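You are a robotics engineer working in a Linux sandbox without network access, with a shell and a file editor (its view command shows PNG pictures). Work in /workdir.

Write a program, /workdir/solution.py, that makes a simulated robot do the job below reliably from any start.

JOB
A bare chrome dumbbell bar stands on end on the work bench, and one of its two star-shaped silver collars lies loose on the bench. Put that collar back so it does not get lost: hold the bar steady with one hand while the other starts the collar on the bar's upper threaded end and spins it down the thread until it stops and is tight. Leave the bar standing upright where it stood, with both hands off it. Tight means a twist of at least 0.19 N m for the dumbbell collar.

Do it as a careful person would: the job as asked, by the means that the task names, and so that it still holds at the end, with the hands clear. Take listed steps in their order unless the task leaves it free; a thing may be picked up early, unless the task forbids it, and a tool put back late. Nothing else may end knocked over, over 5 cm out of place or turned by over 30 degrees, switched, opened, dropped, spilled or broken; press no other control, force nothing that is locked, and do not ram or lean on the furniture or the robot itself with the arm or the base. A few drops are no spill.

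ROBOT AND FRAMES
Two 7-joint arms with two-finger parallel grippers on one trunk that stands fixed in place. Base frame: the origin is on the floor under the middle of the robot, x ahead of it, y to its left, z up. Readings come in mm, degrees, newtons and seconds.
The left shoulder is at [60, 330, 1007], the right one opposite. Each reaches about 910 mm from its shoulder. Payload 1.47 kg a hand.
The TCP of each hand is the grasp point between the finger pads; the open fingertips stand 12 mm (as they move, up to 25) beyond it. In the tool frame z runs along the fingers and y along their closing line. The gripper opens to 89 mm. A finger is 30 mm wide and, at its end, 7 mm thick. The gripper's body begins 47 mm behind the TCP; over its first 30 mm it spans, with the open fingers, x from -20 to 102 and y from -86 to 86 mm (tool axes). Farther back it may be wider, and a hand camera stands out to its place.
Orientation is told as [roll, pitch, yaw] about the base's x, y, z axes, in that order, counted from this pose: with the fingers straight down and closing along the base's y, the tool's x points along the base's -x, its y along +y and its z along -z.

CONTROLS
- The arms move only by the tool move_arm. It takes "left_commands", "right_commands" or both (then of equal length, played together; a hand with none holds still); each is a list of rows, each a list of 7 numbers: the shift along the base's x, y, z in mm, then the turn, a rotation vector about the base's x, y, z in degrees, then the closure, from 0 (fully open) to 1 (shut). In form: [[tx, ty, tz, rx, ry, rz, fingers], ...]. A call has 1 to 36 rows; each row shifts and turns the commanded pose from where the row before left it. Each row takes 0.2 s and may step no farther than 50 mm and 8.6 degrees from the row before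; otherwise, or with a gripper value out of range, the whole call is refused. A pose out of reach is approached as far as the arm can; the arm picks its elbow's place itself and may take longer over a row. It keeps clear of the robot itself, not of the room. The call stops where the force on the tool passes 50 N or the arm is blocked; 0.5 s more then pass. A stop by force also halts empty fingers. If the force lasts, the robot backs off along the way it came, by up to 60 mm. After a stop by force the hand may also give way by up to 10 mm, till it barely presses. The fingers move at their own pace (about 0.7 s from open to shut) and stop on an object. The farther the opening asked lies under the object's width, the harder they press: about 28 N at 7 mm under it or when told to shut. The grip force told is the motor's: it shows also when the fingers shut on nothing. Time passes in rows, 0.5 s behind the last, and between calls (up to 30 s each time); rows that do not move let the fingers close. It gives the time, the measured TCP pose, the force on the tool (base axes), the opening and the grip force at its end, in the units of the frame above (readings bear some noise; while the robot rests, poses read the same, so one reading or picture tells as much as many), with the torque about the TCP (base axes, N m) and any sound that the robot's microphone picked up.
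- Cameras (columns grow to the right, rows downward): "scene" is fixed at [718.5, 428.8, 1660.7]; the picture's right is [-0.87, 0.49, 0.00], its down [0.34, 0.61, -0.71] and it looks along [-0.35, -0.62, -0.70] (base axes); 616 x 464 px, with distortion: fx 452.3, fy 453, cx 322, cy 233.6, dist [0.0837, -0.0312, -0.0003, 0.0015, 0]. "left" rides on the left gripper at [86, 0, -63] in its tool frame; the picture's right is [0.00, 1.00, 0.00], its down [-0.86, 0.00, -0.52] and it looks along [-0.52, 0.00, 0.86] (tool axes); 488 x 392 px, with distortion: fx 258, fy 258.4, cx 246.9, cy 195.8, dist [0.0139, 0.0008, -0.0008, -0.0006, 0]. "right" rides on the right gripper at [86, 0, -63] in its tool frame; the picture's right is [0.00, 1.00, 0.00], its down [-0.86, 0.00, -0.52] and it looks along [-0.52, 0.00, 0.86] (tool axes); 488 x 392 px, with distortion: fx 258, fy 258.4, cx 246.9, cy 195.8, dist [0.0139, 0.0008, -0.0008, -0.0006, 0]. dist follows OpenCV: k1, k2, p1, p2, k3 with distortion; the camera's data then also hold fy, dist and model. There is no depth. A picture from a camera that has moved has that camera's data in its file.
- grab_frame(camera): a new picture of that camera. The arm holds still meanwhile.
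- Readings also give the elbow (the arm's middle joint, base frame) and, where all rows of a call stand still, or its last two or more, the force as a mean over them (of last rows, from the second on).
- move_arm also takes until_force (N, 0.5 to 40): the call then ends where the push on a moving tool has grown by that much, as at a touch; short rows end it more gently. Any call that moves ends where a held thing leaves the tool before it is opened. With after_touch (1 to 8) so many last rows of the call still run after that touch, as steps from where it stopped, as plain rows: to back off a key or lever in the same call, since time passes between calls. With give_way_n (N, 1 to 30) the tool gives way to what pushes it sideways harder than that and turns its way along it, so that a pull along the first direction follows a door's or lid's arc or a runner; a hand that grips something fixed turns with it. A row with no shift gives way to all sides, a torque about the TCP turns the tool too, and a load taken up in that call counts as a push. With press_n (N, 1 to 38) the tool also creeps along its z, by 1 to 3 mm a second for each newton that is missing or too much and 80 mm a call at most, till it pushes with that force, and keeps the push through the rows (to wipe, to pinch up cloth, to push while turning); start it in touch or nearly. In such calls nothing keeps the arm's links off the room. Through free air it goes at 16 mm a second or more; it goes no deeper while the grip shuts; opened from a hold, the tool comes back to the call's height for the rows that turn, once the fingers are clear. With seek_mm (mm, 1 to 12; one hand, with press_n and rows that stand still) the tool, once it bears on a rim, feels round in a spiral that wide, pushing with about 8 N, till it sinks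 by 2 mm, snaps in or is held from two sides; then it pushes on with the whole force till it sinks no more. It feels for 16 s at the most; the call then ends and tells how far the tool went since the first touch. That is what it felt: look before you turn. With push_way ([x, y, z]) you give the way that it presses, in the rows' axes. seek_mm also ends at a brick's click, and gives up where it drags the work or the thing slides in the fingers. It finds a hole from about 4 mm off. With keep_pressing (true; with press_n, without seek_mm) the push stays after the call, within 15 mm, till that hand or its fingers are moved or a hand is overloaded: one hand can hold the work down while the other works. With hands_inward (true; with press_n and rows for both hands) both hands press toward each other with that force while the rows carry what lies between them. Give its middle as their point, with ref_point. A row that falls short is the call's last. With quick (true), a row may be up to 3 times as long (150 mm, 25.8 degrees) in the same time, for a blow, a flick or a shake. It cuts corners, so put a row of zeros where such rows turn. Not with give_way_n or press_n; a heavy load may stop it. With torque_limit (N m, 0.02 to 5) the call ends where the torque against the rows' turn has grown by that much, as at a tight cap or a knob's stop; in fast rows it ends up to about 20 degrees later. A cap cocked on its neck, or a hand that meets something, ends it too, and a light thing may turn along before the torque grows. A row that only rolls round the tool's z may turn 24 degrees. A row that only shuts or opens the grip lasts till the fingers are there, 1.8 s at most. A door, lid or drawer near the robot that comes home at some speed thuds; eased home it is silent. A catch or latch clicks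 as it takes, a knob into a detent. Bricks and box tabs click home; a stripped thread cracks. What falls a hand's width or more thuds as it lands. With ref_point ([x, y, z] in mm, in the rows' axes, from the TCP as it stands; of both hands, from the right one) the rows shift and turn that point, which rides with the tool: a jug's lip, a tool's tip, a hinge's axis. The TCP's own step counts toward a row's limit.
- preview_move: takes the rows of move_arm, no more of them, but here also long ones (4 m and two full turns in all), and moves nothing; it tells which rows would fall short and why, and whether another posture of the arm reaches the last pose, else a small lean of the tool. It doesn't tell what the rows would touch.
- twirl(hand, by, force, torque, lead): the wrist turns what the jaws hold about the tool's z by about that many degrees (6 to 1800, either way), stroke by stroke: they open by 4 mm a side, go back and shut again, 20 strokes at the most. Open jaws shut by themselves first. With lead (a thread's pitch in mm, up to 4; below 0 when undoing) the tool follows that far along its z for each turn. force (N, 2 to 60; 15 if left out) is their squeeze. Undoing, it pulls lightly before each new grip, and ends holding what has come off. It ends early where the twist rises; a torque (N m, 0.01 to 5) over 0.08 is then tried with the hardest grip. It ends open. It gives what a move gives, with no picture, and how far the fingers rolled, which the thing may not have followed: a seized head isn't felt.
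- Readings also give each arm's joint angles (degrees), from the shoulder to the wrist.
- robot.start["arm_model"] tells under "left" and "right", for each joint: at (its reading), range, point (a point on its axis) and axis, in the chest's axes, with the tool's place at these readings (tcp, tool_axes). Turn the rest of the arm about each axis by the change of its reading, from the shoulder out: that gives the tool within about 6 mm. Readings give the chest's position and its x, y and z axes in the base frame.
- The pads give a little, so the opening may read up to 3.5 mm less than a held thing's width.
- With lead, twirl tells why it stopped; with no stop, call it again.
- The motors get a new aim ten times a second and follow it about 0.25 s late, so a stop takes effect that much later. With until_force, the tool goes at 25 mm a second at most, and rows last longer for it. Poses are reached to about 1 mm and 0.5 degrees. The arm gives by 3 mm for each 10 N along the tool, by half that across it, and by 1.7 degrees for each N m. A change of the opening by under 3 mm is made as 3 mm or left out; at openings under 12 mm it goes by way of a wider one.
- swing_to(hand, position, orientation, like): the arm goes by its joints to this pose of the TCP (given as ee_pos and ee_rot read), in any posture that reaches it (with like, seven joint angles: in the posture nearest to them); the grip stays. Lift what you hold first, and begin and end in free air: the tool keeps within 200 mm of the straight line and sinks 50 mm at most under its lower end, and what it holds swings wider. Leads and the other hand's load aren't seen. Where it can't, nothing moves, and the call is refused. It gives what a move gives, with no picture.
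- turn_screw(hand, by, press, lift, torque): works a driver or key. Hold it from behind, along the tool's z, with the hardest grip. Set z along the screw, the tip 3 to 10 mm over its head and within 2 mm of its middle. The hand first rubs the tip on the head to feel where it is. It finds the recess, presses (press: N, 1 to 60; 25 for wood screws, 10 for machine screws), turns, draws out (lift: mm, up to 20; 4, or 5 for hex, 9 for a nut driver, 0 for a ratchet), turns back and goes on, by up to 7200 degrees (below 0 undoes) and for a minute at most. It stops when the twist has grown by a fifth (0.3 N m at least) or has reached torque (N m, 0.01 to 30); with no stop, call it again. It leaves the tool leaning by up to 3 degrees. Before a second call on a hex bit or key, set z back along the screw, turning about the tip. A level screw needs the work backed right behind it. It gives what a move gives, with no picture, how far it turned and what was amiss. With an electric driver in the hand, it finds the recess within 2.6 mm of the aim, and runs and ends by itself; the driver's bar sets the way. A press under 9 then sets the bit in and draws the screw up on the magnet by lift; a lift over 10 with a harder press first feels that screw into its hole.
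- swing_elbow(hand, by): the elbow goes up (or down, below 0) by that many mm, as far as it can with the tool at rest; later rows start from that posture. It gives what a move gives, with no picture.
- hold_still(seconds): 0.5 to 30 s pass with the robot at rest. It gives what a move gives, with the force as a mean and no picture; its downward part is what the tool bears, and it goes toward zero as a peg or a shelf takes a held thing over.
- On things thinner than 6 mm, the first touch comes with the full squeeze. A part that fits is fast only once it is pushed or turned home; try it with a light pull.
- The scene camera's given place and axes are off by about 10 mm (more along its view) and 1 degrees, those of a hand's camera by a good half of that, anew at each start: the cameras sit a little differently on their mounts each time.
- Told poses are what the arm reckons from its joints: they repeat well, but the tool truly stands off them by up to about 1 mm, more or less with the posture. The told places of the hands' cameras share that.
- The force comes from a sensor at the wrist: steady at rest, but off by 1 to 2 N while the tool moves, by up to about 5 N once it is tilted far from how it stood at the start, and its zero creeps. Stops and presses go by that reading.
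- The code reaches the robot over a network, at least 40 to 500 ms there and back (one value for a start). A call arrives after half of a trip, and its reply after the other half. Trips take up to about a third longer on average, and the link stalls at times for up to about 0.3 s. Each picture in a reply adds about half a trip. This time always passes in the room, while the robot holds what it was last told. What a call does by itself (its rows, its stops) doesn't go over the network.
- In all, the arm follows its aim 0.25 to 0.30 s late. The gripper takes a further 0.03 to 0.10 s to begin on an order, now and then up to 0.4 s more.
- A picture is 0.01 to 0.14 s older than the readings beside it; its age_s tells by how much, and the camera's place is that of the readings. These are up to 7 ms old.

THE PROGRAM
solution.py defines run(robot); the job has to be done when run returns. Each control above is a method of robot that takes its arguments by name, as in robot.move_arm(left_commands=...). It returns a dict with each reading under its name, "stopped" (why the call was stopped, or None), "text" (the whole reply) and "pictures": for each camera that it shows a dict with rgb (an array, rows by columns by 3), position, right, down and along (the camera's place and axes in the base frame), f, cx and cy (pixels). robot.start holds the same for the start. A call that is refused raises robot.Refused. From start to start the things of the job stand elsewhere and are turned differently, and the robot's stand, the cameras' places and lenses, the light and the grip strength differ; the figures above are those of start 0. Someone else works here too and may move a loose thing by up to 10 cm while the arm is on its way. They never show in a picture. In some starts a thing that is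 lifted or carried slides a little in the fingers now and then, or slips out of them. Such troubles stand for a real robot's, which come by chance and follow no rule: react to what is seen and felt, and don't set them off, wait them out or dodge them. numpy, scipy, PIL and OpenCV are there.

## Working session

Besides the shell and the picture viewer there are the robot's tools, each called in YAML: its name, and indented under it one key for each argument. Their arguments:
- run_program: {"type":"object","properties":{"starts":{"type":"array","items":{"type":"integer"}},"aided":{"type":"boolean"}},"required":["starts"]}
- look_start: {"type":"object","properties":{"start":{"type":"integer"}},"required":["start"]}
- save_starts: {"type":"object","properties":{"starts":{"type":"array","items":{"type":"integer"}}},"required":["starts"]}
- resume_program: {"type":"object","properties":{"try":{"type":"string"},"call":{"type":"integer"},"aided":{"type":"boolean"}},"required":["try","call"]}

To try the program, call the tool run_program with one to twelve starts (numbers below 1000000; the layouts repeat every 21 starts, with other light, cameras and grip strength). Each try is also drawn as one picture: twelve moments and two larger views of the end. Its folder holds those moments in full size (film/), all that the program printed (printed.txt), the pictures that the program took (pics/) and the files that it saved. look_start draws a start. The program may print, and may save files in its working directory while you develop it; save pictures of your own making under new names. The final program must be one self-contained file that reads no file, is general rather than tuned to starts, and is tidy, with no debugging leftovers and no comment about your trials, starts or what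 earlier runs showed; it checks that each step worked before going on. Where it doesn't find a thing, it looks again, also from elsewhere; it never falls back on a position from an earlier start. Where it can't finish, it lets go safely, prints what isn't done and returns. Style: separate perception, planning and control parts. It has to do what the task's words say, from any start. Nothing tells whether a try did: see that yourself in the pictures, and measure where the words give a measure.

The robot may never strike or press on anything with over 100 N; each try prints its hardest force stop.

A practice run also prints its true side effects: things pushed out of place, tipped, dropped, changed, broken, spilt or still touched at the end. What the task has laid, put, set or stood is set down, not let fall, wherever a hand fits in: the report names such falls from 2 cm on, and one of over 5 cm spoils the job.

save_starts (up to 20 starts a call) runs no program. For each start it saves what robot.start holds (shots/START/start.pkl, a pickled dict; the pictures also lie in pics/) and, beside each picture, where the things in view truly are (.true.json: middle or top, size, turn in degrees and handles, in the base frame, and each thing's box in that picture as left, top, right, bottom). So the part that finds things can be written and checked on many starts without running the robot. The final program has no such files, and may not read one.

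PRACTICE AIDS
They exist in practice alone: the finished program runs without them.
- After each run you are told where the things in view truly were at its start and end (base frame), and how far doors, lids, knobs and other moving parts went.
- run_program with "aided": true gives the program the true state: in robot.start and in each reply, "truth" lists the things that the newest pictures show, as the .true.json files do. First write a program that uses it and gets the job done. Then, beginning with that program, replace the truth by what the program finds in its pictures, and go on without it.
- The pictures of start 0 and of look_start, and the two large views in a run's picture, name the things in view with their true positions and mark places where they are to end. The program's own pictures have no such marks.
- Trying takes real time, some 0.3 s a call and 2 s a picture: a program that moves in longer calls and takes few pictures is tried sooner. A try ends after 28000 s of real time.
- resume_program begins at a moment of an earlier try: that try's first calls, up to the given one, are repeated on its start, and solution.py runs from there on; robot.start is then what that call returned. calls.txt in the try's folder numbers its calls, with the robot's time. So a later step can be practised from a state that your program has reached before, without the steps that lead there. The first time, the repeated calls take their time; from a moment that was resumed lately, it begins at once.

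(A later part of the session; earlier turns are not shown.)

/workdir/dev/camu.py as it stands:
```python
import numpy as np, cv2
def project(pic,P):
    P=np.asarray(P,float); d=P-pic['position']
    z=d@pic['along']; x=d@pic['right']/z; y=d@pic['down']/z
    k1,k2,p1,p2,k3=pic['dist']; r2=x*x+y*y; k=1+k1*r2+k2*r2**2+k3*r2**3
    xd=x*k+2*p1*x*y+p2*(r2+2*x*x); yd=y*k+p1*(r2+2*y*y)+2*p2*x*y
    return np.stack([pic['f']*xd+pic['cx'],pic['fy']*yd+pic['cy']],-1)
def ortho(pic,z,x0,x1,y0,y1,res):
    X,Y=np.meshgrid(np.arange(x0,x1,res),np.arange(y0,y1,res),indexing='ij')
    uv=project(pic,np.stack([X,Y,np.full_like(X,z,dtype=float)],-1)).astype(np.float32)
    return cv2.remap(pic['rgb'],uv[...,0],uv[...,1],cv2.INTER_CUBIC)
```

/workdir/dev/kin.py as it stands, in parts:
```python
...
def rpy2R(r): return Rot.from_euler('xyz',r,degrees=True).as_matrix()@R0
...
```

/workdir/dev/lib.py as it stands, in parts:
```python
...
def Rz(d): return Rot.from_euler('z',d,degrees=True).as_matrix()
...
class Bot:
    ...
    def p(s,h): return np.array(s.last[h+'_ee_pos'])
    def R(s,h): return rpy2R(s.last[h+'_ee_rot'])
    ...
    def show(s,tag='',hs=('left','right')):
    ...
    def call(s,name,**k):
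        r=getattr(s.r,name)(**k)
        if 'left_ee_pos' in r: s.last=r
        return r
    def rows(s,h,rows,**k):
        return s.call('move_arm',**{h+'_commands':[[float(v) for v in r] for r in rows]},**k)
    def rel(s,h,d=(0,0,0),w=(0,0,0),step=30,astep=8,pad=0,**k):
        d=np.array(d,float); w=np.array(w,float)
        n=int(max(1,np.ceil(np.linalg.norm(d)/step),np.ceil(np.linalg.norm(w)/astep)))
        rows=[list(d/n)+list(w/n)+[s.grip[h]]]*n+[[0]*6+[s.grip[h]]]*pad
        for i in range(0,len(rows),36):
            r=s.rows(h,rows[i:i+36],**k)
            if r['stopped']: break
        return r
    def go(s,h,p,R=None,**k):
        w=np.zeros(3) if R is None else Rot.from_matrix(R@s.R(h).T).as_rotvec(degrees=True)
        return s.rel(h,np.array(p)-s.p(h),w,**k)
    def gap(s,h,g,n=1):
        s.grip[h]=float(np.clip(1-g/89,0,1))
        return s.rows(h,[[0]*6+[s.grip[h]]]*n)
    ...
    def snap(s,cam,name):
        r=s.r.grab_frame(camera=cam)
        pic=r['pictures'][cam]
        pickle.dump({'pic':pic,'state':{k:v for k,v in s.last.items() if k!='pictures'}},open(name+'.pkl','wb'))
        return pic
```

resume_program:
  try: "008_start19"
  call: 128
  aided: true

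```text
start 19: the program ran to its end; ended at 507 s after 143 calls; force stops 0; side effects: dumbbell low is still touched; dumbbell low collar a is still touched; picture: runs/009_start19/film.png
truly, at the start (base frame, mm): lower dumbbell middle [554.0, 69.0, 940.0], turned 155.0 degrees
truly, at the end (base frame, mm): lower dumbbell middle [554.0, 69.0, 940.0], turned 151.0 degrees; dumbbell collar middle [554.0, 69.0, 1050.0], turned 57.0 degrees; dumbbell collar middle [554.0, 69.0, 830.0], turned 151.0 degrees; backup disc case lid middle [830.0, 210.0, 770.0], turned to -0.0 degrees (shut 0.0, open 170.0); backup disc case middle [836.0, 210.0, 764.0], turned -90.0 degrees
truly, parts that move: backup disc case lid turns from 0 (shut) to 170 (open) degrees: -0 at the start, -0 to -0 on the way, -0 at the end
4.7 None
yaw 51.2 T [ 0.28 -0.25  0.13] sd [0.07 0.09 0.26] [(940.0, 148.0), (1050.0, 23.0)] 24.5 None
yaw 49.1 T [ 0.32 -0.31 -0.07] sd [0.01 0.06 0.09] [(940.0, 148.0), (1050.0, 23.0)] 25.1 None
yaw 47.4 T [ 0.29 -0.36  0.1 ] sd [0.02 0.06 0.08] [(940.0, 148.0), (1050.0, 23.0)] 24.9 None
yaw 45.1 T [ 0.34 -0.36  0.03] sd [0.04 0.03 0.2 ] [(940.0, 147.0), (1050.0, 23.0)] 24.2 None
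yaw 43.1 T [ 0.33 -0.34 -0.07] sd [0.07 0.1  0.09] [(940.0, 147.0), (1050.0, 22.0)] 24.3 None
yaw 41.5 T [ 0.41 -0.39  0.3 ] sd [0.12 0.07 0.29] [(940.0, 145.0), (1050.0, 21.0)] 23.9 None
yaw 39.3 T [ 0.31 -0.29  0.  ] sd [0.08 0.1  0.29] [(940.0, 143.0), (1050.0, 19.0)] 24.0 None
yaw 37.1 T [ 0.24 -0.25 -0.13] sd [0.06 0.05 0.09] [(940.0, 141.0), (1050.0, 16.0)] 24.2 None
yaw 36.5 T [ 0.   -0.06 -0.08] sd [0.01 0.03 0.07] [(940.0, 141.0), (1050.0, 17.0)] 0.1 None
palm       t=445.7 l p=[554.4, 69.7, 1073.0] rot=[0.0, 0.6, 36.6] F=[-0.3, 0.4, 0.8] T=[-0.07, 0.02, 0.02] gap=72.0 g=0.1 q=[14.2, 17.7, 16.8, 77.7, -4.5, 85.6, -112.8]
   STOPPED stopped in row 7 (left hand): the force on the tool changed by as much as was asked; the commanded pose now lies on the row's line, as far along as th
    truth [('ell', [554.0, 69.0, 940.0], 141.0, 0), ('lar', [554.0, 69.0, 1050.0], 17.0, 0)]
yaw 36.6 T [ 0.05 -0.09  0.32] sd [0.07 0.08 0.29] [(940.0, 141.0), (1050.0, 17.0)] 25.1 None
yaw 38.6 T [-0.08  0.02  0.2 ] sd [0.07 0.02 0.14] [(940.0, 143.0), (1050.0, 19.0)] 24.9 None
yaw 40.7 T [-0.04 -0.02  0.33] sd [0.09 0.11 0.24] [(940.0, 145.0), (1050.0, 21.0)] 24.9 None
yaw 42.8 T [-0.02 -0.03  0.2 ] sd [0.07 0.05 0.16] [(940.0, 147.0), (1050.0, 23.0)] 24.6 None
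yaw 44.5 T [-0.08 -0.01  0.13] sd [0.09 0.1  0.2 ] [(940.0, 149.0), (1050.0, 24.0)] 24.4 None
yaw 46.4 T [-0.18  0.13  0.1 ] sd [0.03 0.02 0.08] [(940.0, 151.0), (1050.0, 26.0)] 24.0 None
yaw 48.3 T [-0.28  0.28 -0.03] sd [0.04 0.02 0.12] [(940.0, 151.0), (1050.0, 28.0)] 24.3 None
yaw 53.1 T [-0.22  0.21  0.33] sd [0.04 0.06 0.2 ] [(940.0, 151.0), (1050.0, 32.0)] 24.6 None
yaw 58.1 T [-0.22  0.17  0.23] sd [0.03 0.1  0.17] [(940.0, 151.0), (1050.0, 37.0)] 24.6 None
yaw 63.5 T [-0.15  0.14  0.23] sd [0.01 0.04 0.2 ] [(940.0, 151.0), (1050.0, 42.0)] 24.4 None
yaw 68.6 T [-0.13  0.09  0.47] sd [0.02 0.07 0.26] [(940.0, 151.0), (1050.0, 47.0)] 24.5 None
yaw 73.5 T [-0.06  0.01  0.37] sd [0.02 0.04 0.2 ] [(940.0, 151.0), (1050.0, 52.0)] 24.9 None
yaw 78.6 T [-0.01 -0.05  0.23] sd [0.03 0.03 0.17] [(940.0, 151.0), (1050.0, 57.0)] 24.2 None
```

```bash
cd /workdir; d=$(ls -d runs/* | tail -1); echo $d; cat $d/printed.txt | cut -c1-200 | sed 's/ q=.*//' | head -42
```

```text
runs/009_start19
yaw 68.2 T [-0.22  0.13  0.16] sd [0.01 0.02 0.15] [(940.0, 150.0), (1050.0, 40.0)] 24.7 None
t: 352.4
left_ee_pos: [553.8, 69.4, 1073.8]
left_ee_rot: [0.1, 0.4, 68.2]
left_ft_force: [-0.5, 0.3, 0.1]
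left_mean force: [-0.51, 0.62, 0.11]
left_ft_torque: [0.09, 0.03, -0.21]
left_finger_gap: 60.1
left_grasp_force: 24.7
left_joint angles: [17.2, 17.1, 13.1, 78.1, -3.5, 85.3, -81.7]
left_elbow: [186.1, 278.9, 1271.9]
right_ee_pos: [553.7, 68.9, 955.7]
right_ee_rot: [155.8, -90.0, -110.9]
right_ft_force: [0.6, -0.2, 0.1]
right_mean force: [0.47, -0.35, -0.19]
right_ft_torque: [0.0, -0.04, 0.14]
right_finger_gap: 23.2
right_grasp_force: 24.9
right_joint angles: [52.2, 43.5, -21.0, 124.1, -8.4, -78.0, -163.8]
right_elbow: [219.8, -154.3, 1186.0]
chest position: [0.1, -0.0, 1007.0]
chest axes: [[1.0, 0.0, 0.0], [0.0, 1.0, 0.0], [0.0, 0.0, 1.0]]
yaw 68.7 T [ 0.01 -0.03 -0.02] sd [0.   0.03 0.07] [(940.0, 150.0), (1050.0, 40.0)] 0.0 None
yaw 68.7 T [ 0.   -0.03  0.  ] sd [0.01 0.05 0.06] [(940.0, 150.0), (1050.0, 40.0)] 24.7 None
yaw 67.0 T [ 0.15 -0.14 -0.17] sd [0.01 0.03 0.05] [(940.0, 150.0), (1050.0, 38.0)] 24.8 None
yaw 65.2 T [ 0.21 -0.25  0.  ] sd [0.03 0.03 0.  ] [(940.0, 150.0), (1050.0, 36.0)] 24.5 None
yaw 63.2 T [ 0.19 -0.22 -0.03] sd [0.01 0.06 0.05] [(940.0, 149.0), (1050.0, 34.0)] 24.5 None
yaw 61.3 T [ 0.25 -0.28  0.2 ] sd [0.04 0.03 0.  ] [(940.0, 149.0), (1050.0, 32.0)] 25.7 None
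yaw 59.0 T [ 0.23 -0.28 -0.1 ] sd [0.03 0.05 0.08] [(940.0, 149.0), (1050.0, 30.0)] 24.1 None
yaw 57.2 T [ 0.25 -0.28  0.07] sd [0.04 0.08 0.12] [(940.0, 149.0), (1050.0, 28.0)] 25.0 None
yaw 55.2 T [ 0.3  -0.33  0.03] sd [0.02 0.05 0.2 ] [(940.0, 149.0), (1050.0, 26.0)] 24.8 None
yaw 53.1 T [ 0.31 -0.36 -0.03] sd [0.01 0.05 0.17] [(940.0, 148.0), (1050.0, 24.0)] 24.7 None
yaw 51.2 T [ 0.28 -0.25  0.13] sd [0.07 0.09 0.26] [(940.0, 148.0), (1050.0, 23.0)] 24.5 None
yaw 49.1 T [ 0.32 -0.31 -0.07] sd [0.01 0.06 0.09] [(940.0, 148.0), (1050.0, 23.0)] 25.1 None
yaw 47.4 T [ 0.29 -0.36  0.1 ] sd [0.02 0.06 0.08] [(940.0, 148.0), (1050.0, 23.0)] 24.9 None
yaw 45.1 T [ 0.34 -0.36  0.03] sd [0.04 0.03 0.2 ] [(940.0, 147.0), (1050.0, 23.0)] 24.2 None
yaw 43.1 T [ 0.33 -0.34 -0.07] sd [0.07 0.1  0.09] [(940.0, 147.0), (1050.0, 22.0)] 24.3 None
yaw 41.5 T [ 0.41 -0.39  0.3 ] sd [0.12 0.07 0.29] [(940.0, 145.0), (1050.0, 21.0)] 23.9 None
yaw 39.3 T [ 0.31 -0.29  0.  ] sd [0.08 0.1  0.29] [(940.0, 143.0), (1050.0, 19.0)] 24.0 None
yaw 37.1 T [ 0.24 -0.25 -0.13] sd [0.06 0.05 0.09] [(940.0, 141.0), (1050.0, 16.0)] 24.2 None
yaw 36.5 T [ 0.   -0.06 -0.08] sd [0.01 0.03 0.07] [(940.0, 141.0), (1050.0, 17.0)] 0.1 None
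palm       t=445.7 l p=[554.4, 69.7, 1073.0] rot=[0.0, 0.6, 36.6] F=[-0.3, 0.4, 0.8] T=[-0.07, 0.02, 0.02] gap=72.0 g=0.1
```

```bash
cd /workdir; tail -8 runs/006_start19/calls.txt; cat > solution.py <<'EOF'
import sys
sys.path.insert(0,'/workdir/dev')
from lib import *
def run(robot):
    b=Bot(robot); b.grip={'left':1,'right':1.}
    L=('left',); Rr=('right',)
    for off in [7,5,4,3,2,1]:
        b.go('left',[554,69+off,1152],rpy2R([0,0,60])); b.go('left',[554,69+off,1150],rpy2R([0,0,60])); b.show('over%d'%off,L)
        b.rel('left',[0,0,-12],step=1,until_force=3); b.show('touch')
        b.rel('left',[0,0,-1.5]); b.show('press')
        b.rel('left',[0,0,-20*6.5/360],w=[0,0,-20]); b.show('turn')
        b.rel('left',[0,0,6],step=1,until_force=5); b.show('pull')
        if b.last['stopped']: break
EOF
```

```text
33 48.9 s move_arm
34 50.0 s move_arm
35 52.1 s move_arm
36 53.0 s move_arm
37 53.2 s grab_frame
38 56.4 s move_arm
39 56.5 s grab_frame
40 56.8 s grab_frame
```

resume_program:
  try: "006_start19"
  call: 37
  aided: true

```text
start 19: the program ran to its end; ended at 106 s after 36 calls; force stops 0; side effects: dumbbell low is still touched; dumbbell low collar a is still touched; picture: runs/010_start19/film.png
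truly, at the start (base frame, mm): lower dumbbell middle [554.0, 69.0, 940.0], turned 155.0 degrees
truly, at the end (base frame, mm): lower dumbbell middle [554.0, 69.0, 940.0], turned 154.0 degrees; dumbbell collar middle [554.0, 70.0, 1133.0], turned 11.0 degrees; dumbbell collar middle [554.0, 69.0, 830.0], turned 154.0 degrees; backup disc case lid middle [830.0, 210.0, 770.0], turned to -0.0 degrees (shut 0.0, open 170.0); backup disc case middle [836.0, 210.0, 764.0], turned -90.0 degrees
truly, parts that move: backup disc case lid turns from 0 (shut) to 170 (open) degrees: -0 at the start, -0 to -0 on the way, -0 at the end; mix disc case lid turns from 0 (shut) to 170 (open) degrees: -0 at the start, -0 to -0 on the way, -0 at the end
, 57.9, 2.9, 100.2, -113.6]
pull       t=97.3 r p=[553.9, 68.9, 955.5] rot=[71.7, -90.0, -26.7] F=[-0.8, 0.2, 0.1] T=[-0.07, 0.02, -0.04] gap=23.2 g=24.6 q=[52.1, 43.5, -20.9, 124.2, -8.3, -77.9, -163.8]
    truth [('ell', [554.0, 69.0, 940.0], 154.0, 0), ('lar', [554.0, 71.0, 1133.0], 10.0, 0)]
over1      t=99.5 l p=[554.1, 70.2, 1150.6] rot=[0.0, -0.3, 59.7] F=[0.3, 0.1, -1.0] T=[-0.02, 0.04, -0.01] gap=60.1 g=25.0 q=[34.6, 22.6, -10.4, 57.0, 3.8, 100.7, -94.7]
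    truth [('ell', [554.0, 69.0, 940.0], 154.0, 0), ('lar', [554.0, 70.0, 1134.0], 30.0, 0)]
touch      t=101.4 l p=[554.4, 69.7, 1144.1] rot=[0.1, -0.2, 59.6] F=[0.5, -1.0, -5.6] T=[-0.05, -0.06, 0.01] gap=60.1 g=24.9 q=[34.7, 22.1, -10.3, 58.9, 3.7, 99.5, -94.7]
touch      t=101.4 r p=[553.9, 69.1, 955.5] rot=[117.7, -90.0, -72.7] F=[-0.4, 0.7, 0.4] T=[-0.21, -0.09, -0.09] gap=23.2 g=25.2 q=[52.1, 43.5, -20.9, 124.1, -8.3, -77.9, -163.9]
   STOPPED stopped in row 6 (left hand): the force on the tool changed by as much as was asked; the commanded pose now lies on the row's line, as far along as th
    truth [('ell', [554.0, 69.0, 940.0], 154.0, 0), ('lar', [554.0, 69.0, 1128.0], 30.0, 0)]
press      t=102.3 l p=[554.4, 70.1, 1144.1] rot=[0.1, -0.3, 59.7] F=[0.0, -0.1, -0.8] T=[-0.03, 0.01, -0.01] gap=60.1 g=25.0 q=[34.7, 21.9, -10.3, 59.1, 3.6, 99.3, -94.6]
press      t=102.3 r p=[553.8, 69.0, 955.5] rot=[145.9, -90.0, -100.9] F=[-0.6, 0.1, 0.2] T=[-0.05, -0.08, 0.0] gap=23.2 g=25.3 q=[52.1, 43.6, -20.9, 124.1, -8.3, -78.0, -163.8]
    truth [('ell', [554.0, 69.0, 940.0], 154.0, 0), ('lar', [554.0, 70.0, 1128.0], 31.0, 0)]
turn       t=103.7 l p=[554.3, 69.9, 1144.1] rot=[0.1, -0.2, 39.9] F=[-0.3, -0.1, 0.0] T=[-0.01, -0.03, -0.01] gap=60.1 g=25.0 q=[32.7, 21.7, -7.3, 59.3, 2.5, 99.1, -113.8]
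turn       t=103.7 r p=[553.8, 69.0, 955.5] rot=[146.2, -90.0, -101.2] F=[-0.4, -0.1, 0.2] T=[-0.06, -0.07, -0.04] gap=23.2 g=24.6 q=[52.1, 43.6, -20.9, 124.1, -8.2, -78.0, -163.9]
    truth [('ell', [554.0, 69.0, 940.0], 154.0, 0), ('lar', [554.0, 70.0, 1128.0], 11.0, 0)]
pull       t=105.6 l p=[554.1, 70.0, 1149.5] rot=[0.1, -0.2, 40.0] F=[0.2, 0.2, -1.5] T=[-0.04, 0.03, -0.01] gap=60.1 g=24.9 q=[32.6, 22.4, -7.3, 57.3, 2.6, 100.5, -113.7]
pull       t=105.6 r p=[553.7, 69.0, 955.5] rot=[151.4, -90.0, -106.4] F=[-0.6, -0.4, 0.3] T=[-0.03, -0.1, 0.0] gap=23.2 g=25.0 q=[52.1, 43.6, -20.9, 124.1, -8.2, -78.0, -163.9]
    truth [('ell', [554.0, 69.0, 940.0], 154.0, 0), ('lar', [554.0, 70.0, 1133.0], 11.0, 0)]
```

```bash
cd /workdir; d=$(ls -d runs/* | tail -1); echo $d; cat $d/printed.txt | cut -c1-200 | sed 's/ q=.*//'
```

```text
runs/010_start19
over7      t=55.1 l p=[554.4, 76.0, 1150.5] rot=[0.0, -0.1, 59.9] F=[-0.2, 0.0, -1.4] T=[-0.01, -0.02, 0.0] gap=60.1 g=24.9
    truth [('ell', [554.0, 69.0, 940.0], 155.0, 0), ('lar', [554.0, 76.0, 1135.0], 30.0, 0)]
touch      t=57.6 l p=[554.7, 75.9, 1144.9] rot=[0.0, -0.1, 59.9] F=[0.0, -0.1, 0.2] T=[-0.02, -0.01, 0.0] gap=60.1 g=24.7
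touch      t=57.6 r p=[553.9, 68.8, 955.7] rot=[102.2, -90.0, -57.2] F=[-0.1, -0.3, 0.1] T=[-0.06, -0.04, -0.06] gap=23.7 g=25.0
   STOPPED stopped in row 9 (left hand): the force on the tool changed by as much as was asked; the commanded pose now lies on the row's line, as far along as th
    truth [('ell', [554.0, 69.0, 940.0], 155.0, 0), ('lar', [555.0, 76.0, 1129.0], 30.0, 0)]
press      t=58.5 l p=[554.7, 75.9, 1144.9] rot=[-0.1, -0.1, 59.9] F=[0.1, -0.2, 2.2] T=[-0.02, 0.02, 0.0] gap=60.1 g=24.8
press      t=58.5 r p=[553.8, 68.8, 955.7] rot=[105.0, -90.0, -60.0] F=[0.0, -0.3, 0.1] T=[-0.07, -0.06, -0.07] gap=23.7 g=25.1
turn       t=59.9 l p=[554.5, 76.2, 1145.0] rot=[-0.2, 0.0, 39.9] F=[0.5, 0.6, 2.6] T=[-0.05, -0.07, 0.02] gap=60.1 g=24.8
turn       t=59.9 r p=[553.7, 68.6, 955.7] rot=[120.2, -90.0, -75.3] F=[-0.7, -0.7, 0.1] T=[-0.03, -0.01, -0.02] gap=23.7 g=24.9
    truth [('ell', [554.0, 69.0, 940.0], 155.0, 0), ('lar', [555.0, 76.0, 1129.0], 10.0, 0)]
pull       t=61.8 l p=[554.3, 76.2, 1148.8] rot=[0.0, 0.1, 40.0] F=[-0.2, 0.1, -1.2] T=[-0.02, -0.02, 0.0] gap=60.1 g=25.0
pull       t=61.8 r p=[553.9, 68.8, 955.7] rot=[90.4, -90.0, -45.4] F=[-0.4, -0.4, 0.2] T=[-0.08, 0.01, 0.04] gap=23.7 g=24.5
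    truth [('ell', [554.0, 69.0, 940.0], 155.0, 0), ('lar', [554.0, 76.0, 1133.0], 10.0, 0)]
over5      t=64.0 l p=[553.3, 74.1, 1150.4] rot=[0.0, 0.1, 59.9] F=[0.0, -0.1, -1.0] T=[0.0, 0.01, -0.01] gap=60.1 g=25.3
    truth [('ell', [554.0, 69.0, 940.0], 155.0, 0), ('lar', [553.0, 74.0, 1134.0], 30.0, 0)]
touch      t=66.5 l p=[553.7, 74.0, 1145.0] rot=[-0.1, 0.1, 59.9] F=[-0.4, 0.0, 0.5] T=[-0.03, -0.05, 0.0] gap=60.1 g=24.8
touch      t=66.5 r p=[553.9, 68.8, 955.7] rot=[87.4, -90.0, -42.4] F=[0.0, -0.2, -0.2] T=[-0.03, -0.03, -0.04] gap=23.7 g=24.8
   STOPPED stopped in row 9 (left hand): the force on the tool changed by as much as was asked; the commanded pose now lies on the row's line, as far along as th
    truth [('ell', [554.0, 69.0, 940.0], 155.0, 0), ('lar', [554.0, 74.0, 1129.0], 30.0, 0)]
press      t=67.4 l p=[553.7, 74.0, 1145.0] rot=[-0.2, 0.1, 59.9] F=[-0.3, 0.0, 1.9] T=[-0.04, -0.06, 0.0] gap=60.1 g=24.5
press      t=67.4 r p=[553.9, 68.8, 955.7] rot=[90.9, -90.0, -46.0] F=[0.2, -0.3, 0.2] T=[-0.04, -0.1, -0.03] gap=23.7 g=25.0
turn       t=68.8 l p=[553.8, 74.6, 1145.0] rot=[-0.1, -0.2, 40.0] F=[1.5, -0.1, 3.7] T=[-0.04, -0.1, 0.02] gap=60.1 g=24.9
turn       t=68.8 r p=[553.4, 68.7, 955.7] rot=[-155.5, -90.0, -159.6] F=[-1.6, -0.5, 0.1] T=[-0.07, -0.14, -0.03] gap=23.7 g=24.5
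    truth [('ell', [554.0, 69.0, 940.0], 155.0, 0), ('lar', [554.0, 74.0, 1129.0], 10.0, 0)]
pull       t=70.7 l p=[553.9, 74.0, 1148.6] rot=[0.2, -0.1, 40.0] F=[0.1, 0.0, -1.3] T=[-0.01, 0.02, -0.01] gap=60.1 g=24.8
pull       t=70.7 r p=[553.9, 69.0, 955.5] rot=[67.2, -90.0, -22.2] F=[-0.6, -0.3, 0.4] T=[-0.07, -0.03, -0.09] gap=23.7 g=24.9
    truth [('ell', [554.0, 69.0, 940.0], 154.0, 0), ('lar', [554.0, 74.0, 1133.0], 10.0, 0)]
over4      t=72.9 l p=[553.9, 73.4, 1150.2] rot=[0.1, -0.1, 60.2] F=[-0.1, 0.0, -1.0] T=[-0.02, -0.01, 0.0] gap=60.1 g=25.5
    truth [('ell', [554.0, 69.0, 940.0], 154.0, 0), ('lar', [554.0, 73.0, 1134.0], 30.0, 0)]
touch      t=75.4 l p=[553.8, 73.7, 1145.0] rot=[-0.2, -0.1, 60.2] F=[0.5, -0.3, 0.1] T=[-0.02, 0.0, 0.0] gap=60.1 g=24.6
touch      t=75.4 r p=[553.8, 69.0, 955.5] rot=[71.4, -90.0, -26.4] F=[-0.2, 0.1, 0.0] T=[-0.07, -0.1, -0.03] gap=23.7 g=24.9
   STOPPED stopped in row 9 (left hand): the force on the tool changed by as much as was asked; the commanded pose now lies on the row's line, as far along as th
    truth [('ell', [554.0, 69.0, 940.0], 154.0, 0), ('lar', [554.0, 73.0, 1129.0], 30.0, 0)]
press      t=76.3 l p=[553.8, 73.7, 1145.0] rot=[-0.2, -0.1, 60.2] F=[0.2, -0.2, 2.0] T=[-0.04, 0.0, 0.0] gap=60.1 g=25.2
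press      t=76.3 r p=[553.8, 69.0, 955.5] rot=[80.6, -90.0, -35.6] F=[-0.3, -0.2, 0.2] T=[-0.07, -0.08, -0.03] gap=23.7 g=25.2
turn       t=77.6 l p=[554.0, 73.4, 1145.0] rot=[-0.3, -0.4, 40.4] F=[1.0, -0.8, 2.7] T=[-0.06, 0.01, 0.01] gap=60.1 g=24.7
turn       t=77.6 r p=[553.6, 69.1, 955.6] rot=[-91.5, -90.0, 136.5] F=[-0.9, 0.4, 0.0] T=[-0.05, -0.12, -0.04] gap=23.7 g=24.8
    truth [('ell', [554.0, 69.0, 940.0], 154.0, 0), ('lar', [554.0, 73.0, 1129.0], 10.0, 0)]
pull       t=79.5 l p=[553.8, 73.2, 1148.8] rot=[-0.2, -0.4, 40.5] F=[0.1, 0.0, -1.0] T=[-0.01, 0.02, 0.0] gap=60.1 g=25.2
pull       t=79.5 r p=[553.9, 68.9, 955.5] rot=[77.0, -90.0, -32.0] F=[0.1, 0.1, 0.1] T=[-0.07, -0.08, 0.06] gap=23.7 g=25.2
    truth [('ell', [554.0, 69.0, 940.0], 154.0, 0), ('lar', [554.0, 73.0, 1133.0], 11.0, 0)]
over3      t=81.8 l p=[553.9, 71.6, 1150.7] rot=[0.1, -0.1, 60.1] F=[0.0, 0.2, -1.1] T=[-0.03, 0.0, 0.0] gap=60.1 g=25.3
    truth [('ell', [554.0, 69.0, 940.0], 154.0, 0), ('lar', [554.0, 71.0, 1135.0], 30.0, 0)]
touch      t=84.3 l p=[554.1, 71.3, 1145.1] rot=[0.1, -0.1, 60.1] F=[-0.1, 0.0, 0.6] T=[-0.02, -0.01, 0.0] gap=60.1 g=24.5
touch      t=84.3 r p=[553.9, 68.9, 955.5] rot=[79.5, -90.0, -34.5] F=[-0.1, -0.2, 0.2] T=[-0.12, 0.02, -0.11] gap=23.7 g=25.1
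   STOPPED stopped in row 9 (left hand): the force on the tool changed by as much as was asked; the commanded pose now lies on the row's line, as far along as th
    truth [('ell', [554.0, 69.0, 940.0], 154.0, 0), ('lar', [554.0, 71.0, 1129.0], 30.0, 0)]
press      t=85.2 l p=[554.0, 71.3, 1145.1] rot=[0.0, -0.1, 60.0] F=[-0.2, 0.1, 1.9] T=[-0.01, -0.02, 0.0] gap=60.1 g=25.4
press      t=85.2 r p=[553.9, 68.9, 955.5] rot=[81.2, -90.0, -36.2] F=[-0.1, -0.3, 0.1] T=[-0.05, -0.03, -0.05] gap=23.7 g=25.0
turn       t=86.5 l p=[554.3, 72.0, 1144.9] rot=[-0.1, -0.1, 40.3] F=[0.7, 0.6, 2.5] T=[-0.07, -0.02, 0.01] gap=60.1 g=24.8
turn       t=86.5 r p=[553.7, 68.8, 955.5] rot=[123.9, -90.0, -79.0] F=[-0.6, -0.8, -0.2] T=[-0.07, -0.06, -0.08] gap=23.7 g=24.5
    truth [('ell', [554.0, 69.0, 940.0], 154.0, 0), ('lar', [554.0, 72.0, 1129.0], 10.0, 0)]
pull       t=88.5 l p=[554.0, 71.8, 1148.9] rot=[0.0, 0.0, 40.4] F=[-0.3, -0.1, -1.3] T=[0.0, -0.04, -0.01] gap=60.1 g=25.2
pull       t=88.5 r p=[553.9, 69.0, 955.5] rot=[55.5, -90.0, -10.5] F=[0.0, -0.2, 0.0] T=[-0.03, -0.09, -0.06] gap=23.7 g=25.2
    truth [('ell', [554.0, 69.0, 940.0], 154.0, 0), ('lar', [554.0, 72.0, 1133.0], 10.0, 1)]
over2      t=90.7 l p=[554.6, 71.3, 1149.8] rot=[0.0, 0.0, 60.1] F=[0.0, 0.0, -1.4] T=[-0.02, 0.0, -0.01] gap=60.1 g=25.2
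    truth [('ell', [554.0, 69.0, 940.0], 154.0, 0), ('lar', [554.0, 71.0, 1134.0], 30.0, 0)]
touch      t=93.1 l p=[554.2, 71.8, 1145.2] rot=[0.0, 0.0, 60.1] F=[-0.2, 0.2, 0.7] T=[-0.02, -0.01, -0.01] gap=60.1 g=25.0
touch      t=93.1 r p=[553.9, 68.9, 955.5] rot=[77.9, -90.0, -32.9] F=[-0.2, -0.3, 0.1] T=[-0.06, -0.05, 0.0] gap=23.2 g=25.2
   STOPPED stopped in row 9 (left hand): the force on the tool changed by as much as was asked; the commanded pose now lies on the row's line, as far along as th
    truth [('ell', [554.0, 69.0, 940.0], 154.0, 0), ('lar', [554.0, 71.0, 1129.0], 30.0, 1)]
press      t=94.0 l p=[554.2, 71.8, 1145.1] rot=[-0.1, 0.0, 60.1] F=[-0.2, 0.1, 2.1] T=[-0.02, -0.01, -0.01] gap=60.1 g=24.9
press      t=94.0 r p=[553.9, 68.9, 955.5] rot=[79.1, -90.0, -34.1] F=[-0.4, 0.1, 0.1] T=[-0.04, -0.03, -0.04] gap=23.2 g=24.3
turn       t=95.3 l p=[554.0, 71.7, 1145.2] rot=[-0.1, -0.3, 40.2] F=[1.4, 0.3, 3.4] T=[-0.05, -0.04, 0.01] gap=60.1 g=25.3
turn       t=95.3 r p=[553.7, 68.7, 955.5] rot=[136.6, -90.0, -91.7] F=[-1.5, -0.3, 0.0] T=[-0.01, -0.11, -0.01] gap=23.2 g=25.1
    truth [('ell', [554.0, 69.0, 940.0], 154.0, 0), ('lar', [554.0, 71.0, 1129.0], 10.0, 0)]
pull       t=97.3 l p=[553.8, 71.2, 1149.2] rot=[0.1, -0.3, 40.4] F=[0.1, 0.2, -1.2] T=[-0.05, 0.01, -0.01] gap=60.1 g=25.0
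pull       t=97.3 r p=[553.9, 68.9, 955.5] rot=[71.7, -90.0, -26.7] F=[-0.8, 0.2, 0.1] T=[-0.07, 0.02, -0.04] gap=23.2 g=24.6
    truth [('ell', [554.0, 69.0, 940.0], 154.0, 0), ('lar', [554.0, 71.0, 1133.0], 10.0, 0)]
over1      t=99.5 l p=[554.1, 70.2, 1150.6] rot=[0.0, -0.3, 59.7] F=[0.3, 0.1, -1.0] T=[-0.02, 0.04, -0.01] gap=60.1 g=25.0
    truth [('ell', [554.0, 69.0, 940.0], 154.0, 0), ('lar', [554.0, 70.0, 1134.0], 30.0, 0)]
touch      t=101.4 l p=[554.4, 69.7, 1144.1] rot=[0.1, -0.2, 59.6] F=[0.5, -1.0, -5.6] T=[-0.05, -0.06, 0.01] gap=60.1 g=24.9
touch      t=101.4 r p=[553.9, 69.1, 955.5] rot=[117.7, -90.0, -72.7] F=[-0.4, 0.7, 0.4] T=[-0.21, -0.09, -0.09] gap=23.2 g=25.2
   STOPPED stopped in row 6 (left hand): the force on the tool changed by as much as was asked; the commanded pose now lies on the row's line, as far along as th
    truth [('ell', [554.0, 69.0, 940.0], 154.0, 0), ('lar', [554.0, 69.0, 1128.0], 30.0, 0)]
press      t=102.3 l p=[554.4, 70.1, 1144.1] rot=[0.1, -0.3, 59.7] F=[0.0, -0.1, -0.8] T=[-0.03, 0.01, -0.01] gap=60.1 g=25.0
press      t=102.3 r p=[553.8, 69.0, 955.5] rot=[145.9, -90.0, -100.9] F=[-0.6, 0.1, 0.2] T=[-0.05, -0.08, 0.0] gap=23.2 g=25.3
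    truth [('ell', [554.0, 69.0, 940.0], 154.0, 0), ('lar', [554.0, 70.0, 1128.0], 31.0, 0)]
turn       t=103.7 l p=[554.3, 69.9, 1144.1] rot=[0.1, -0.2, 39.9] F=[-0.3, -0.1, 0.0] T=[-0.01, -0.03, -0.01] gap=60.1 g=25.0
turn       t=103.7 r p=[553.8, 69.0, 955.5] rot=[146.2, -90.0, -101.2] F=[-0.4, -0.1, 0.2] T=[-0.06, -0.07, -0.04] gap=23.2 g=24.6
    truth [('ell', [554.0, 69.0, 940.0], 154.0, 0), ('lar', [554.0, 70.0, 1128.0], 11.0, 0)]
pull       t=105.6 l p=[554.1, 70.0, 1149.5] rot=[0.1, -0.2, 40.0] F=[0.2, 0.2, -1.5] T=[-0.04, 0.03, -0.01] gap=60.1 g=24.9
pull       t=105.6 r p=[553.7, 69.0, 955.5] rot=[151.4, -90.0, -106.4] F=[-0.6, -0.4, 0.3] T=[-0.03, -0.1, 0.0] gap=23.2 g=25.0
    truth [('ell', [554.0, 69.0, 940.0], 154.0, 0), ('lar', [554.0, 70.0, 1133.0], 11.0, 0)]
```

```bash
cd /workdir; cat > solution.py <<'EOF'
import sys
sys.path.insert(0,'/workdir/dev')
from lib import *
def run(robot):
    b=Bot(robot); b.grip={'left':1,'right':1.}
    L=('left',); Rr=('right',)
    for k in range(5):
        b.rel('right',[0,0,3]); b.show('lift',Rr)
    b.call('hold_still',seconds=5); b.show('hold',Rr)
    b.rel('right',[0,-200,0],step=10); b.show('carry',Rr)
    b.call('hold_still',seconds=5); b.show('hold',Rr)
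    r=robot.preview_move(right_commands=[[330,0,0,0,0,-20,1]]); print(r['text'], r.keys())
    r=robot.preview_move(right_commands=[[430,0,0,0,0,-20,1]]); print(r['text'])
    b.rel('right',[200,0,0],w=[0,0,-20],step=10); b.show('carry',Rr)
    b.snap('scene','s0')
    b.rel('right',[0,0,-20],step=1,until_force=6); b.show('down',Rr)
    for k in range(3):
        b.rel('right',[0,0,-1]); b.show('down',Rr)
    b.gap('right',30,3); b.show('open',Rr)
    b.call('hold_still',seconds=2); b.show('hold',Rr)
    b.gap('right',60,3); b.show('open',Rr)
    b.rel('right',-b.R('right')[:,2]*80); b.show('back',Rr)
    b.snap('scene','s1')
EOF
```

```text
(no output)
```

resume_program:
  try: "006_start19"
  call: 34
  aided: true

```text
start 19: the program ran to its end; ended at 95 s after 21 calls; force stops 0; side effects: dumbbell low collar a is still touched; picture: runs/011_start19/film.png
truly, at the start (base frame, mm): lower dumbbell middle [554.0, 69.0, 940.0], turned 155.0 degrees
truly, at the end (base frame, mm): lower dumbbell middle [754.0, -131.0, 940.0], turned 134.0 degrees; dumbbell collar middle [521.0, 219.0, 1150.0], turned 0.0 degrees; dumbbell collar middle [754.0, -131.0, 830.0], turned 134.0 degrees; duster middle [894.0, -235.0, 761.0], its own corners [[783.0, -355.0, 761.0], [999.0, -349.0, 763.0], [996.0, -131.0, 764.0], [781.0, -135.0, 762.0]], 100% lying open; rechargeable cell middle [879.0, -461.0, 767.0], turned -55.0 degrees; rubber stamp middle [1000.0, 50.0, 799.0], turned -90.0 degrees; rechargeable cell middle [950.0, -433.0, 767.0], turned 12.0 degrees; backup disc case lid middle [830.0, 210.0, 770.0], turned to -0.0 degrees (shut 0.0, open 170.0); backup disc case middle [836.0, 210.0, 764.0], turned -90.0 degrees
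truly, parts that move: backup disc case lid turns from 0 (shut) to 170 (open) degrees: -0 at the start, -0 to -0 on the way, -0 at the end; mix disc case lid turns from 0 (shut) to 170 (open) degrees: -0 at the start, -0 to -0 on the way, -0 at the end; desk fan vanes turns from 0 (shut) to 180 (open) degrees: -0 at the start, -0 to -0 on the way, -0 at the end; desk fan speed dial turns from 0 (shut) to 120 (open) degrees: 0 at the start, 0 to 0 on the way, 0 at the end
 -158.6]
    truth [('ell', [554.0, -131.0, 955.0], 154.0, 0), ('lar', [521.0, 219.0, 1150.0], 0.0, 0), ('lar', [554.0, -130.0, 845.0], 154.0, 0)]
every row is in reach dict_keys(['stopped', 'text', 'every row is in reach', 'truth', 'pictures'])
right hand would fall short: row 1 (row 1: the arm is stretched; short by 94.0 mm and 4.0 degrees; no clear posture reaches the last pose from here)
carry      t=78.2 r p=[753.9, -131.7, 969.7] rot=[38.7, -89.7, -13.9] F=[-0.1, 0.1, -15.6] T=[-0.01, -0.05, 0.01] gap=23.2 g=25.0 q=[30.1, 52.3, -27.8, 102.7, -12.8, -66.7, -152.5]
    truth [('ell', [754.0, -132.0, 954.0], 134.0, 0), ('lar', [521.0, 219.0, 1150.0], 0.0, 0), ('lar', [754.0, -131.0, 844.0], 134.0, 0)]
down       t=83.4 r p=[754.5, -130.6, 955.8] rot=[56.0, -90.0, -31.0] F=[-0.6, -0.1, -9.5] T=[-0.01, -0.04, 0.05] gap=23.2 g=25.1 q=[29.9, 54.7, -27.5, 101.5, -11.8, -67.7, -152.8]
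   STOPPED stopped in row 20 (right hand): the force on the tool changed by as much as was asked; the commanded pose now lies on the row's line, as far along as 
    truth [('ell', [755.0, -131.0, 940.0], 134.0, 0), ('lar', [521.0, 219.0, 1150.0], 0.0, 0)]
down       t=84.3 r p=[754.5, -130.6, 955.8] rot=[58.2, -90.0, -33.3] F=[-0.3, -0.1, -9.4] T=[0.0, -0.07, 0.07] gap=23.2 g=25.1 q=[29.9, 54.7, -27.5, 101.5, -11.8, -67.7, -152.8]
down       t=85.3 r p=[754.6, -130.6, 955.8] rot=[55.3, -90.0, -30.4] F=[-0.9, 0.0, -7.2] T=[-0.02, -0.01, 0.03] gap=23.2 g=25.0 q=[29.9, 54.7, -27.5, 101.5, -11.8, -67.7, -152.8]
down       t=86.2 r p=[754.5, -130.6, 955.8] rot=[58.6, -90.0, -33.6] F=[-1.1, -0.1, -3.6] T=[-0.04, 0.04, 0.04] gap=23.2 g=25.0 q=[29.9, 54.7, -27.5, 101.4, -11.8, -67.7, -152.8]
open       t=89.0 r p=[754.4, -131.0, 952.6] rot=[89.1, -90.0, -64.2] F=[-0.5, 0.4, 0.4] T=[-0.04, 0.0, -0.02] gap=30.0 g=0.1 q=[29.8, 55.3, -27.4, 101.2, -11.6, -68.1, -152.8]
    truth [('ell', [754.0, -131.0, 940.0], 134.0, 0), ('lar', [521.0, 219.0, 1150.0], 0.0, 0)]
hold       t=91.7 r p=[754.1, -131.5, 952.1] rot=[68.2, -90.0, -43.2] F=[-0.7, 0.1, 0.2] T=[-0.04, -0.02, -0.01] gap=30.0 g=0.0 q=[29.7, 55.3, -27.4, 101.3, -11.6, -68.1, -152.8]
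open       t=93.4 r p=[754.1, -131.5, 952.1] rot=[67.9, -90.0, -43.0] F=[-0.4, 0.3, 0.0] T=[-0.02, -0.04, -0.02] gap=60.1 g=0.1 q=[29.7, 55.3, -27.4, 101.3, -11.6, -68.1, -152.8]
back       t=94.7 r p=[681.1, -164.8, 949.3] rot=[37.6, -90.0, -12.6] F=[-0.4, 0.2, 0.2] T=[-0.02, -0.01, -0.02] gap=60.1 g=0.1 q=[32.6, 48.4, -30.0, 120.1, -12.6, -79.6, -155.1]
```

```bash
cd /workdir; d=$(ls -d runs/* | tail -1); echo $d; cat $d/printed.txt | cut -c1-400
```

```text
runs/011_start19
lift       t=51.0 r p=[553.9, 68.8, 955.5] rot=[92.5, -90.0, -47.6] F=[0.7, 0.4, -6.3] T=[0.05, -0.12, 0.02] gap=23.7 g=24.8 q=[52.1, 43.5, -20.9, 124.2, -8.3, -77.9, -163.8]
    truth [('ell', [554.0, 69.0, 940.0], 155.0, 0), ('lar', [521.0, 219.0, 1150.0], 0.0, 0)]
lift       t=51.9 r p=[553.6, 68.4, 955.8] rot=[21.5, -89.6, 23.5] F=[-0.1, -0.1, -15.5] T=[-0.06, 0.02, 0.03] gap=23.7 g=25.0 q=[52.2, 43.0, -20.9, 124.6, -8.5, -77.5, -163.8]
    truth [('ell', [554.0, 69.0, 940.0], 154.0, 0), ('lar', [521.0, 219.0, 1150.0], 0.0, 0)]
lift       t=52.8 r p=[553.4, 68.0, 959.5] rot=[26.5, -89.7, 18.5] F=[-0.1, -0.3, -15.4] T=[-0.02, -0.03, 0.02] gap=23.2 g=24.6 q=[52.3, 42.5, -21.1, 124.8, -8.6, -77.3, -163.8]
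    truth [('ell', [554.0, 68.0, 944.0], 154.0, 0), ('lar', [521.0, 219.0, 1150.0], 0.0, 0), ('lar', [553.0, 68.0, 834.0], 154.0, 0)]
lift       t=53.7 r p=[553.3, 68.1, 962.7] rot=[21.8, -89.6, 23.2] F=[-0.4, -0.4, -16.7] T=[0.0, -0.03, 0.0] gap=23.2 g=24.7 q=[52.4, 41.8, -21.2, 125.1, -8.8, -76.8, -163.8]
    truth [('ell', [554.0, 68.0, 947.0], 154.0, 0), ('lar', [521.0, 219.0, 1150.0], 0.0, 0), ('lar', [553.0, 68.0, 837.0], 154.0, 0)]
lift       t=55.5 r p=[554.1, 68.8, 970.4] rot=[25.2, -89.7, 19.8] F=[-0.2, -0.1, -15.4] T=[-0.04, -0.01, 0.01] gap=23.2 g=24.3 q=[52.6, 40.6, -21.5, 125.3, -9.1, -76.0, -163.7]
    truth [('ell', [554.0, 69.0, 955.0], 154.0, 0), ('lar', [521.0, 219.0, 1150.0], 0.0, 0), ('lar', [554.0, 69.0, 845.0], 154.0, 0)]
hold       t=61.1 r p=[553.9, 68.7, 970.7] rot=[27.8, -89.7, 17.2] F=[0.0, -0.1, -15.3] T=[-0.04, 0.0, 0.03] gap=23.2 g=24.9 q=[52.6, 40.6, -21.5, 125.4, -9.1, -76.0, -163.7]
carry      t=66.7 r p=[554.6, -130.5, 970.5] rot=[53.9, -89.9, -8.9] F=[-0.2, 0.1, -15.6] T=[-0.03, -0.02, -0.02] gap=23.2 g=25.0 q=[34.3, 38.9, -33.0, 137.1, -35.1, -94.7, -158.6]
    truth [('ell', [555.0, -130.0, 955.0], 154.0, 0), ('lar', [521.0, 219.0, 1150.0], 0.0, 0), ('lar', [554.0, -130.0, 845.0], 154.0, 0)]
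hold       t=72.3 r p=[554.5, -130.7, 970.7] rot=[58.0, -89.9, -13.0] F=[0.0, 0.1, -15.8] T=[0.0, -0.05, 0.01] gap=23.2 g=24.8 q=[34.3, 38.9, -33.0, 137.1, -35.1, -94.8, -158.6]
    truth [('ell', [554.0, -131.0, 955.0], 154.0, 0), ('lar', [521.0, 219.0, 1150.0], 0.0, 0), ('lar', [554.0, -130.0, 845.0], 154.0, 0)]
every row is in reach dict_keys(['stopped', 'text', 'every row is in reach', 'truth', 'pictures'])
right hand would fall short: row 1 (row 1: the arm is stretched; short by 94.0 mm and 4.0 degrees; no clear posture reaches the last pose from here)
carry      t=78.2 r p=[753.9, -131.7, 969.7] rot=[38.7, -89.7, -13.9] F=[-0.1, 0.1, -15.6] T=[-0.01, -0.05, 0.01] gap=23.2 g=25.0 q=[30.1, 52.3, -27.8, 102.7, -12.8, -66.7, -152.5]
    truth [('ell', [754.0, -132.0, 954.0], 134.0, 0), ('lar', [521.0, 219.0, 1150.0], 0.0, 0), ('lar', [754.0, -131.0, 844.0], 134.0, 0)]
down       t=83.4 r p=[754.5, -130.6, 955.8] rot=[56.0, -90.0, -31.0] F=[-0.6, -0.1, -9.5] T=[-0.01, -0.04, 0.05] gap=23.2 g=25.1 q=[29.9, 54.7, -27.5, 101.5, -11.8, -67.7, -152.8]
   STOPPED stopped in row 20 (right hand): the force on the tool changed by as much as was asked; the commanded pose now lies on the row's line, as far along as 
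    truth [('ell', [755.0, -131.0, 940.0], 134.0, 0), ('lar', [521.0, 219.0, 1150.0], 0.0, 0)]
down       t=84.3 r p=[754.5, -130.6, 955.8] rot=[58.2, -90.0, -33.3] F=[-0.3, -0.1, -9.4] T=[0.0, -0.07, 0.07] gap=23.2 g=25.1 q=[29.9, 54.7, -27.5, 101.5, -11.8, -67.7, -152.8]
down       t=85.3 r p=[754.6, -130.6, 955.8] rot=[55.3, -90.0, -30.4] F=[-0.9, 0.0, -7.2] T=[-0.02, -0.01, 0.03] gap=23.2 g=25.0 q=[29.9, 54.7, -27.5, 101.5, -11.8, -67.7, -152.8]
down       t=86.2 r p=[754.5, -130.6, 955.8] rot=[58.6, -90.0, -33.6] F=[-1.1, -0.1, -3.6] T=[-0.04, 0.04, 0.04] gap=23.2 g=25.0 q=[29.9, 54.7, -27.5, 101.4, -11.8, -67.7, -152.8]
open       t=89.0 r p=[754.4, -131.0, 952.6] rot=[89.1, -90.0, -64.2] F=[-0.5, 0.4, 0.4] T=[-0.04, 0.0, -0.02] gap=30.0 g=0.1 q=[29.8, 55.3, -27.4, 101.2, -11.6, -68.1, -152.8]
    truth [('ell', [754.0, -131.0, 940.0], 134.0, 0), ('lar', [521.0, 219.0, 1150.0], 0.0, 0)]
hold       t=91.7 r p=[754.1, -131.5, 952.1] rot=[68.2, -90.0, -43.2] F=[-0.7, 0.1, 0.2] T=[-0.04, -0.02, -0.01] gap=30.0 g=0.0 q=[29.7, 55.3, -27.4, 101.3, -11.6, -68.1, -152.8]
open       t=93.4 r p=[754.1, -131.5, 952.1] rot=[67.9, -90.0, -43.0] F=[-0.4, 0.3, 0.0] T=[-0.02, -0.04, -0.02] gap=60.1 g=0.1 q=[29.7, 55.3, -27.4, 101.3, -11.6, -68.1, -152.8]
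back       t=94.7 r p=[681.1, -164.8, 949.3] rot=[37.6, -90.0, -12.6] F=[-0.4, 0.2, 0.2] T=[-0.02, -0.01, -0.02] gap=60.1 g=0.1 q=[32.6, 48.4, -30.0, 120.1, -12.6, -79.6, -155.1]
```

```bash
cd /workdir; cat > solution.py <<'EOF'
import sys
sys.path.insert(0,'/workdir/dev')
from lib import *
def side(yaw,pitch=20): return rpy2R([0,-(90-pitch),yaw])
def run(robot):
    b=Bot(robot)
    L=('left',); Rr=('right',)
    bar=np.array([912.,-58,760]); zg=160
    yaw=20
    b.go('right',[450,-300,1150],side(yaw,60)); b.show('r',Rr)
    b.snap('right','r0')
    a=Rz(yaw)@[1,0,0]
    b.go('right',bar-a*250+[0,0,300],side(yaw,50)); b.show('r',Rr)
    b.snap('right','r1')
    b.go('right',bar-a*120+[0,0,zg],side(yaw)); b.show('r2',Rr)
    b.snap('right','r2')
    b.go('right',bar-a*50+[0,0,zg],side(yaw)); b.show('r2',Rr)
    b.snap('right','r3')
    b.go('right',bar-a*6+[0,0,zg],side(yaw),step=8); b.show('r2',Rr)
    b.gap('right',34,3); b.show('r34',Rr)
    b.gap('right',0); b.show('r0',Rr)
    b.snap('right','r4'); b.snap('scene','s0')
    b.rows('right',[[0,0,0,0,0,0,1]]*10,press_n=12.5,push_way=[0,0,1]); b.show('unload',Rr)
    for k in range(4):
        b.rel('right',[-75,0,0],w=[0,0,3],step=6,press_n=12.5,push_way=[0,0,1]); b.show('slide',Rr)
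    for k in range(3):
        b.rel('right',[0,85,0],w=[0,0,4],step=6,press_n=12.5,push_way=[0,0,1]); b.show('slide',Rr)
    b.snap('scene','s1')
    b.go('right',[b.p('right')[0],b.p('right')[1],760+zg]); b.show('set',Rr)
    b.gap('right',30,3); b.show('open',Rr)
    b.call('hold_still',seconds=2); b.show('hold',Rr)
EOF
```

```text
(no output)
```

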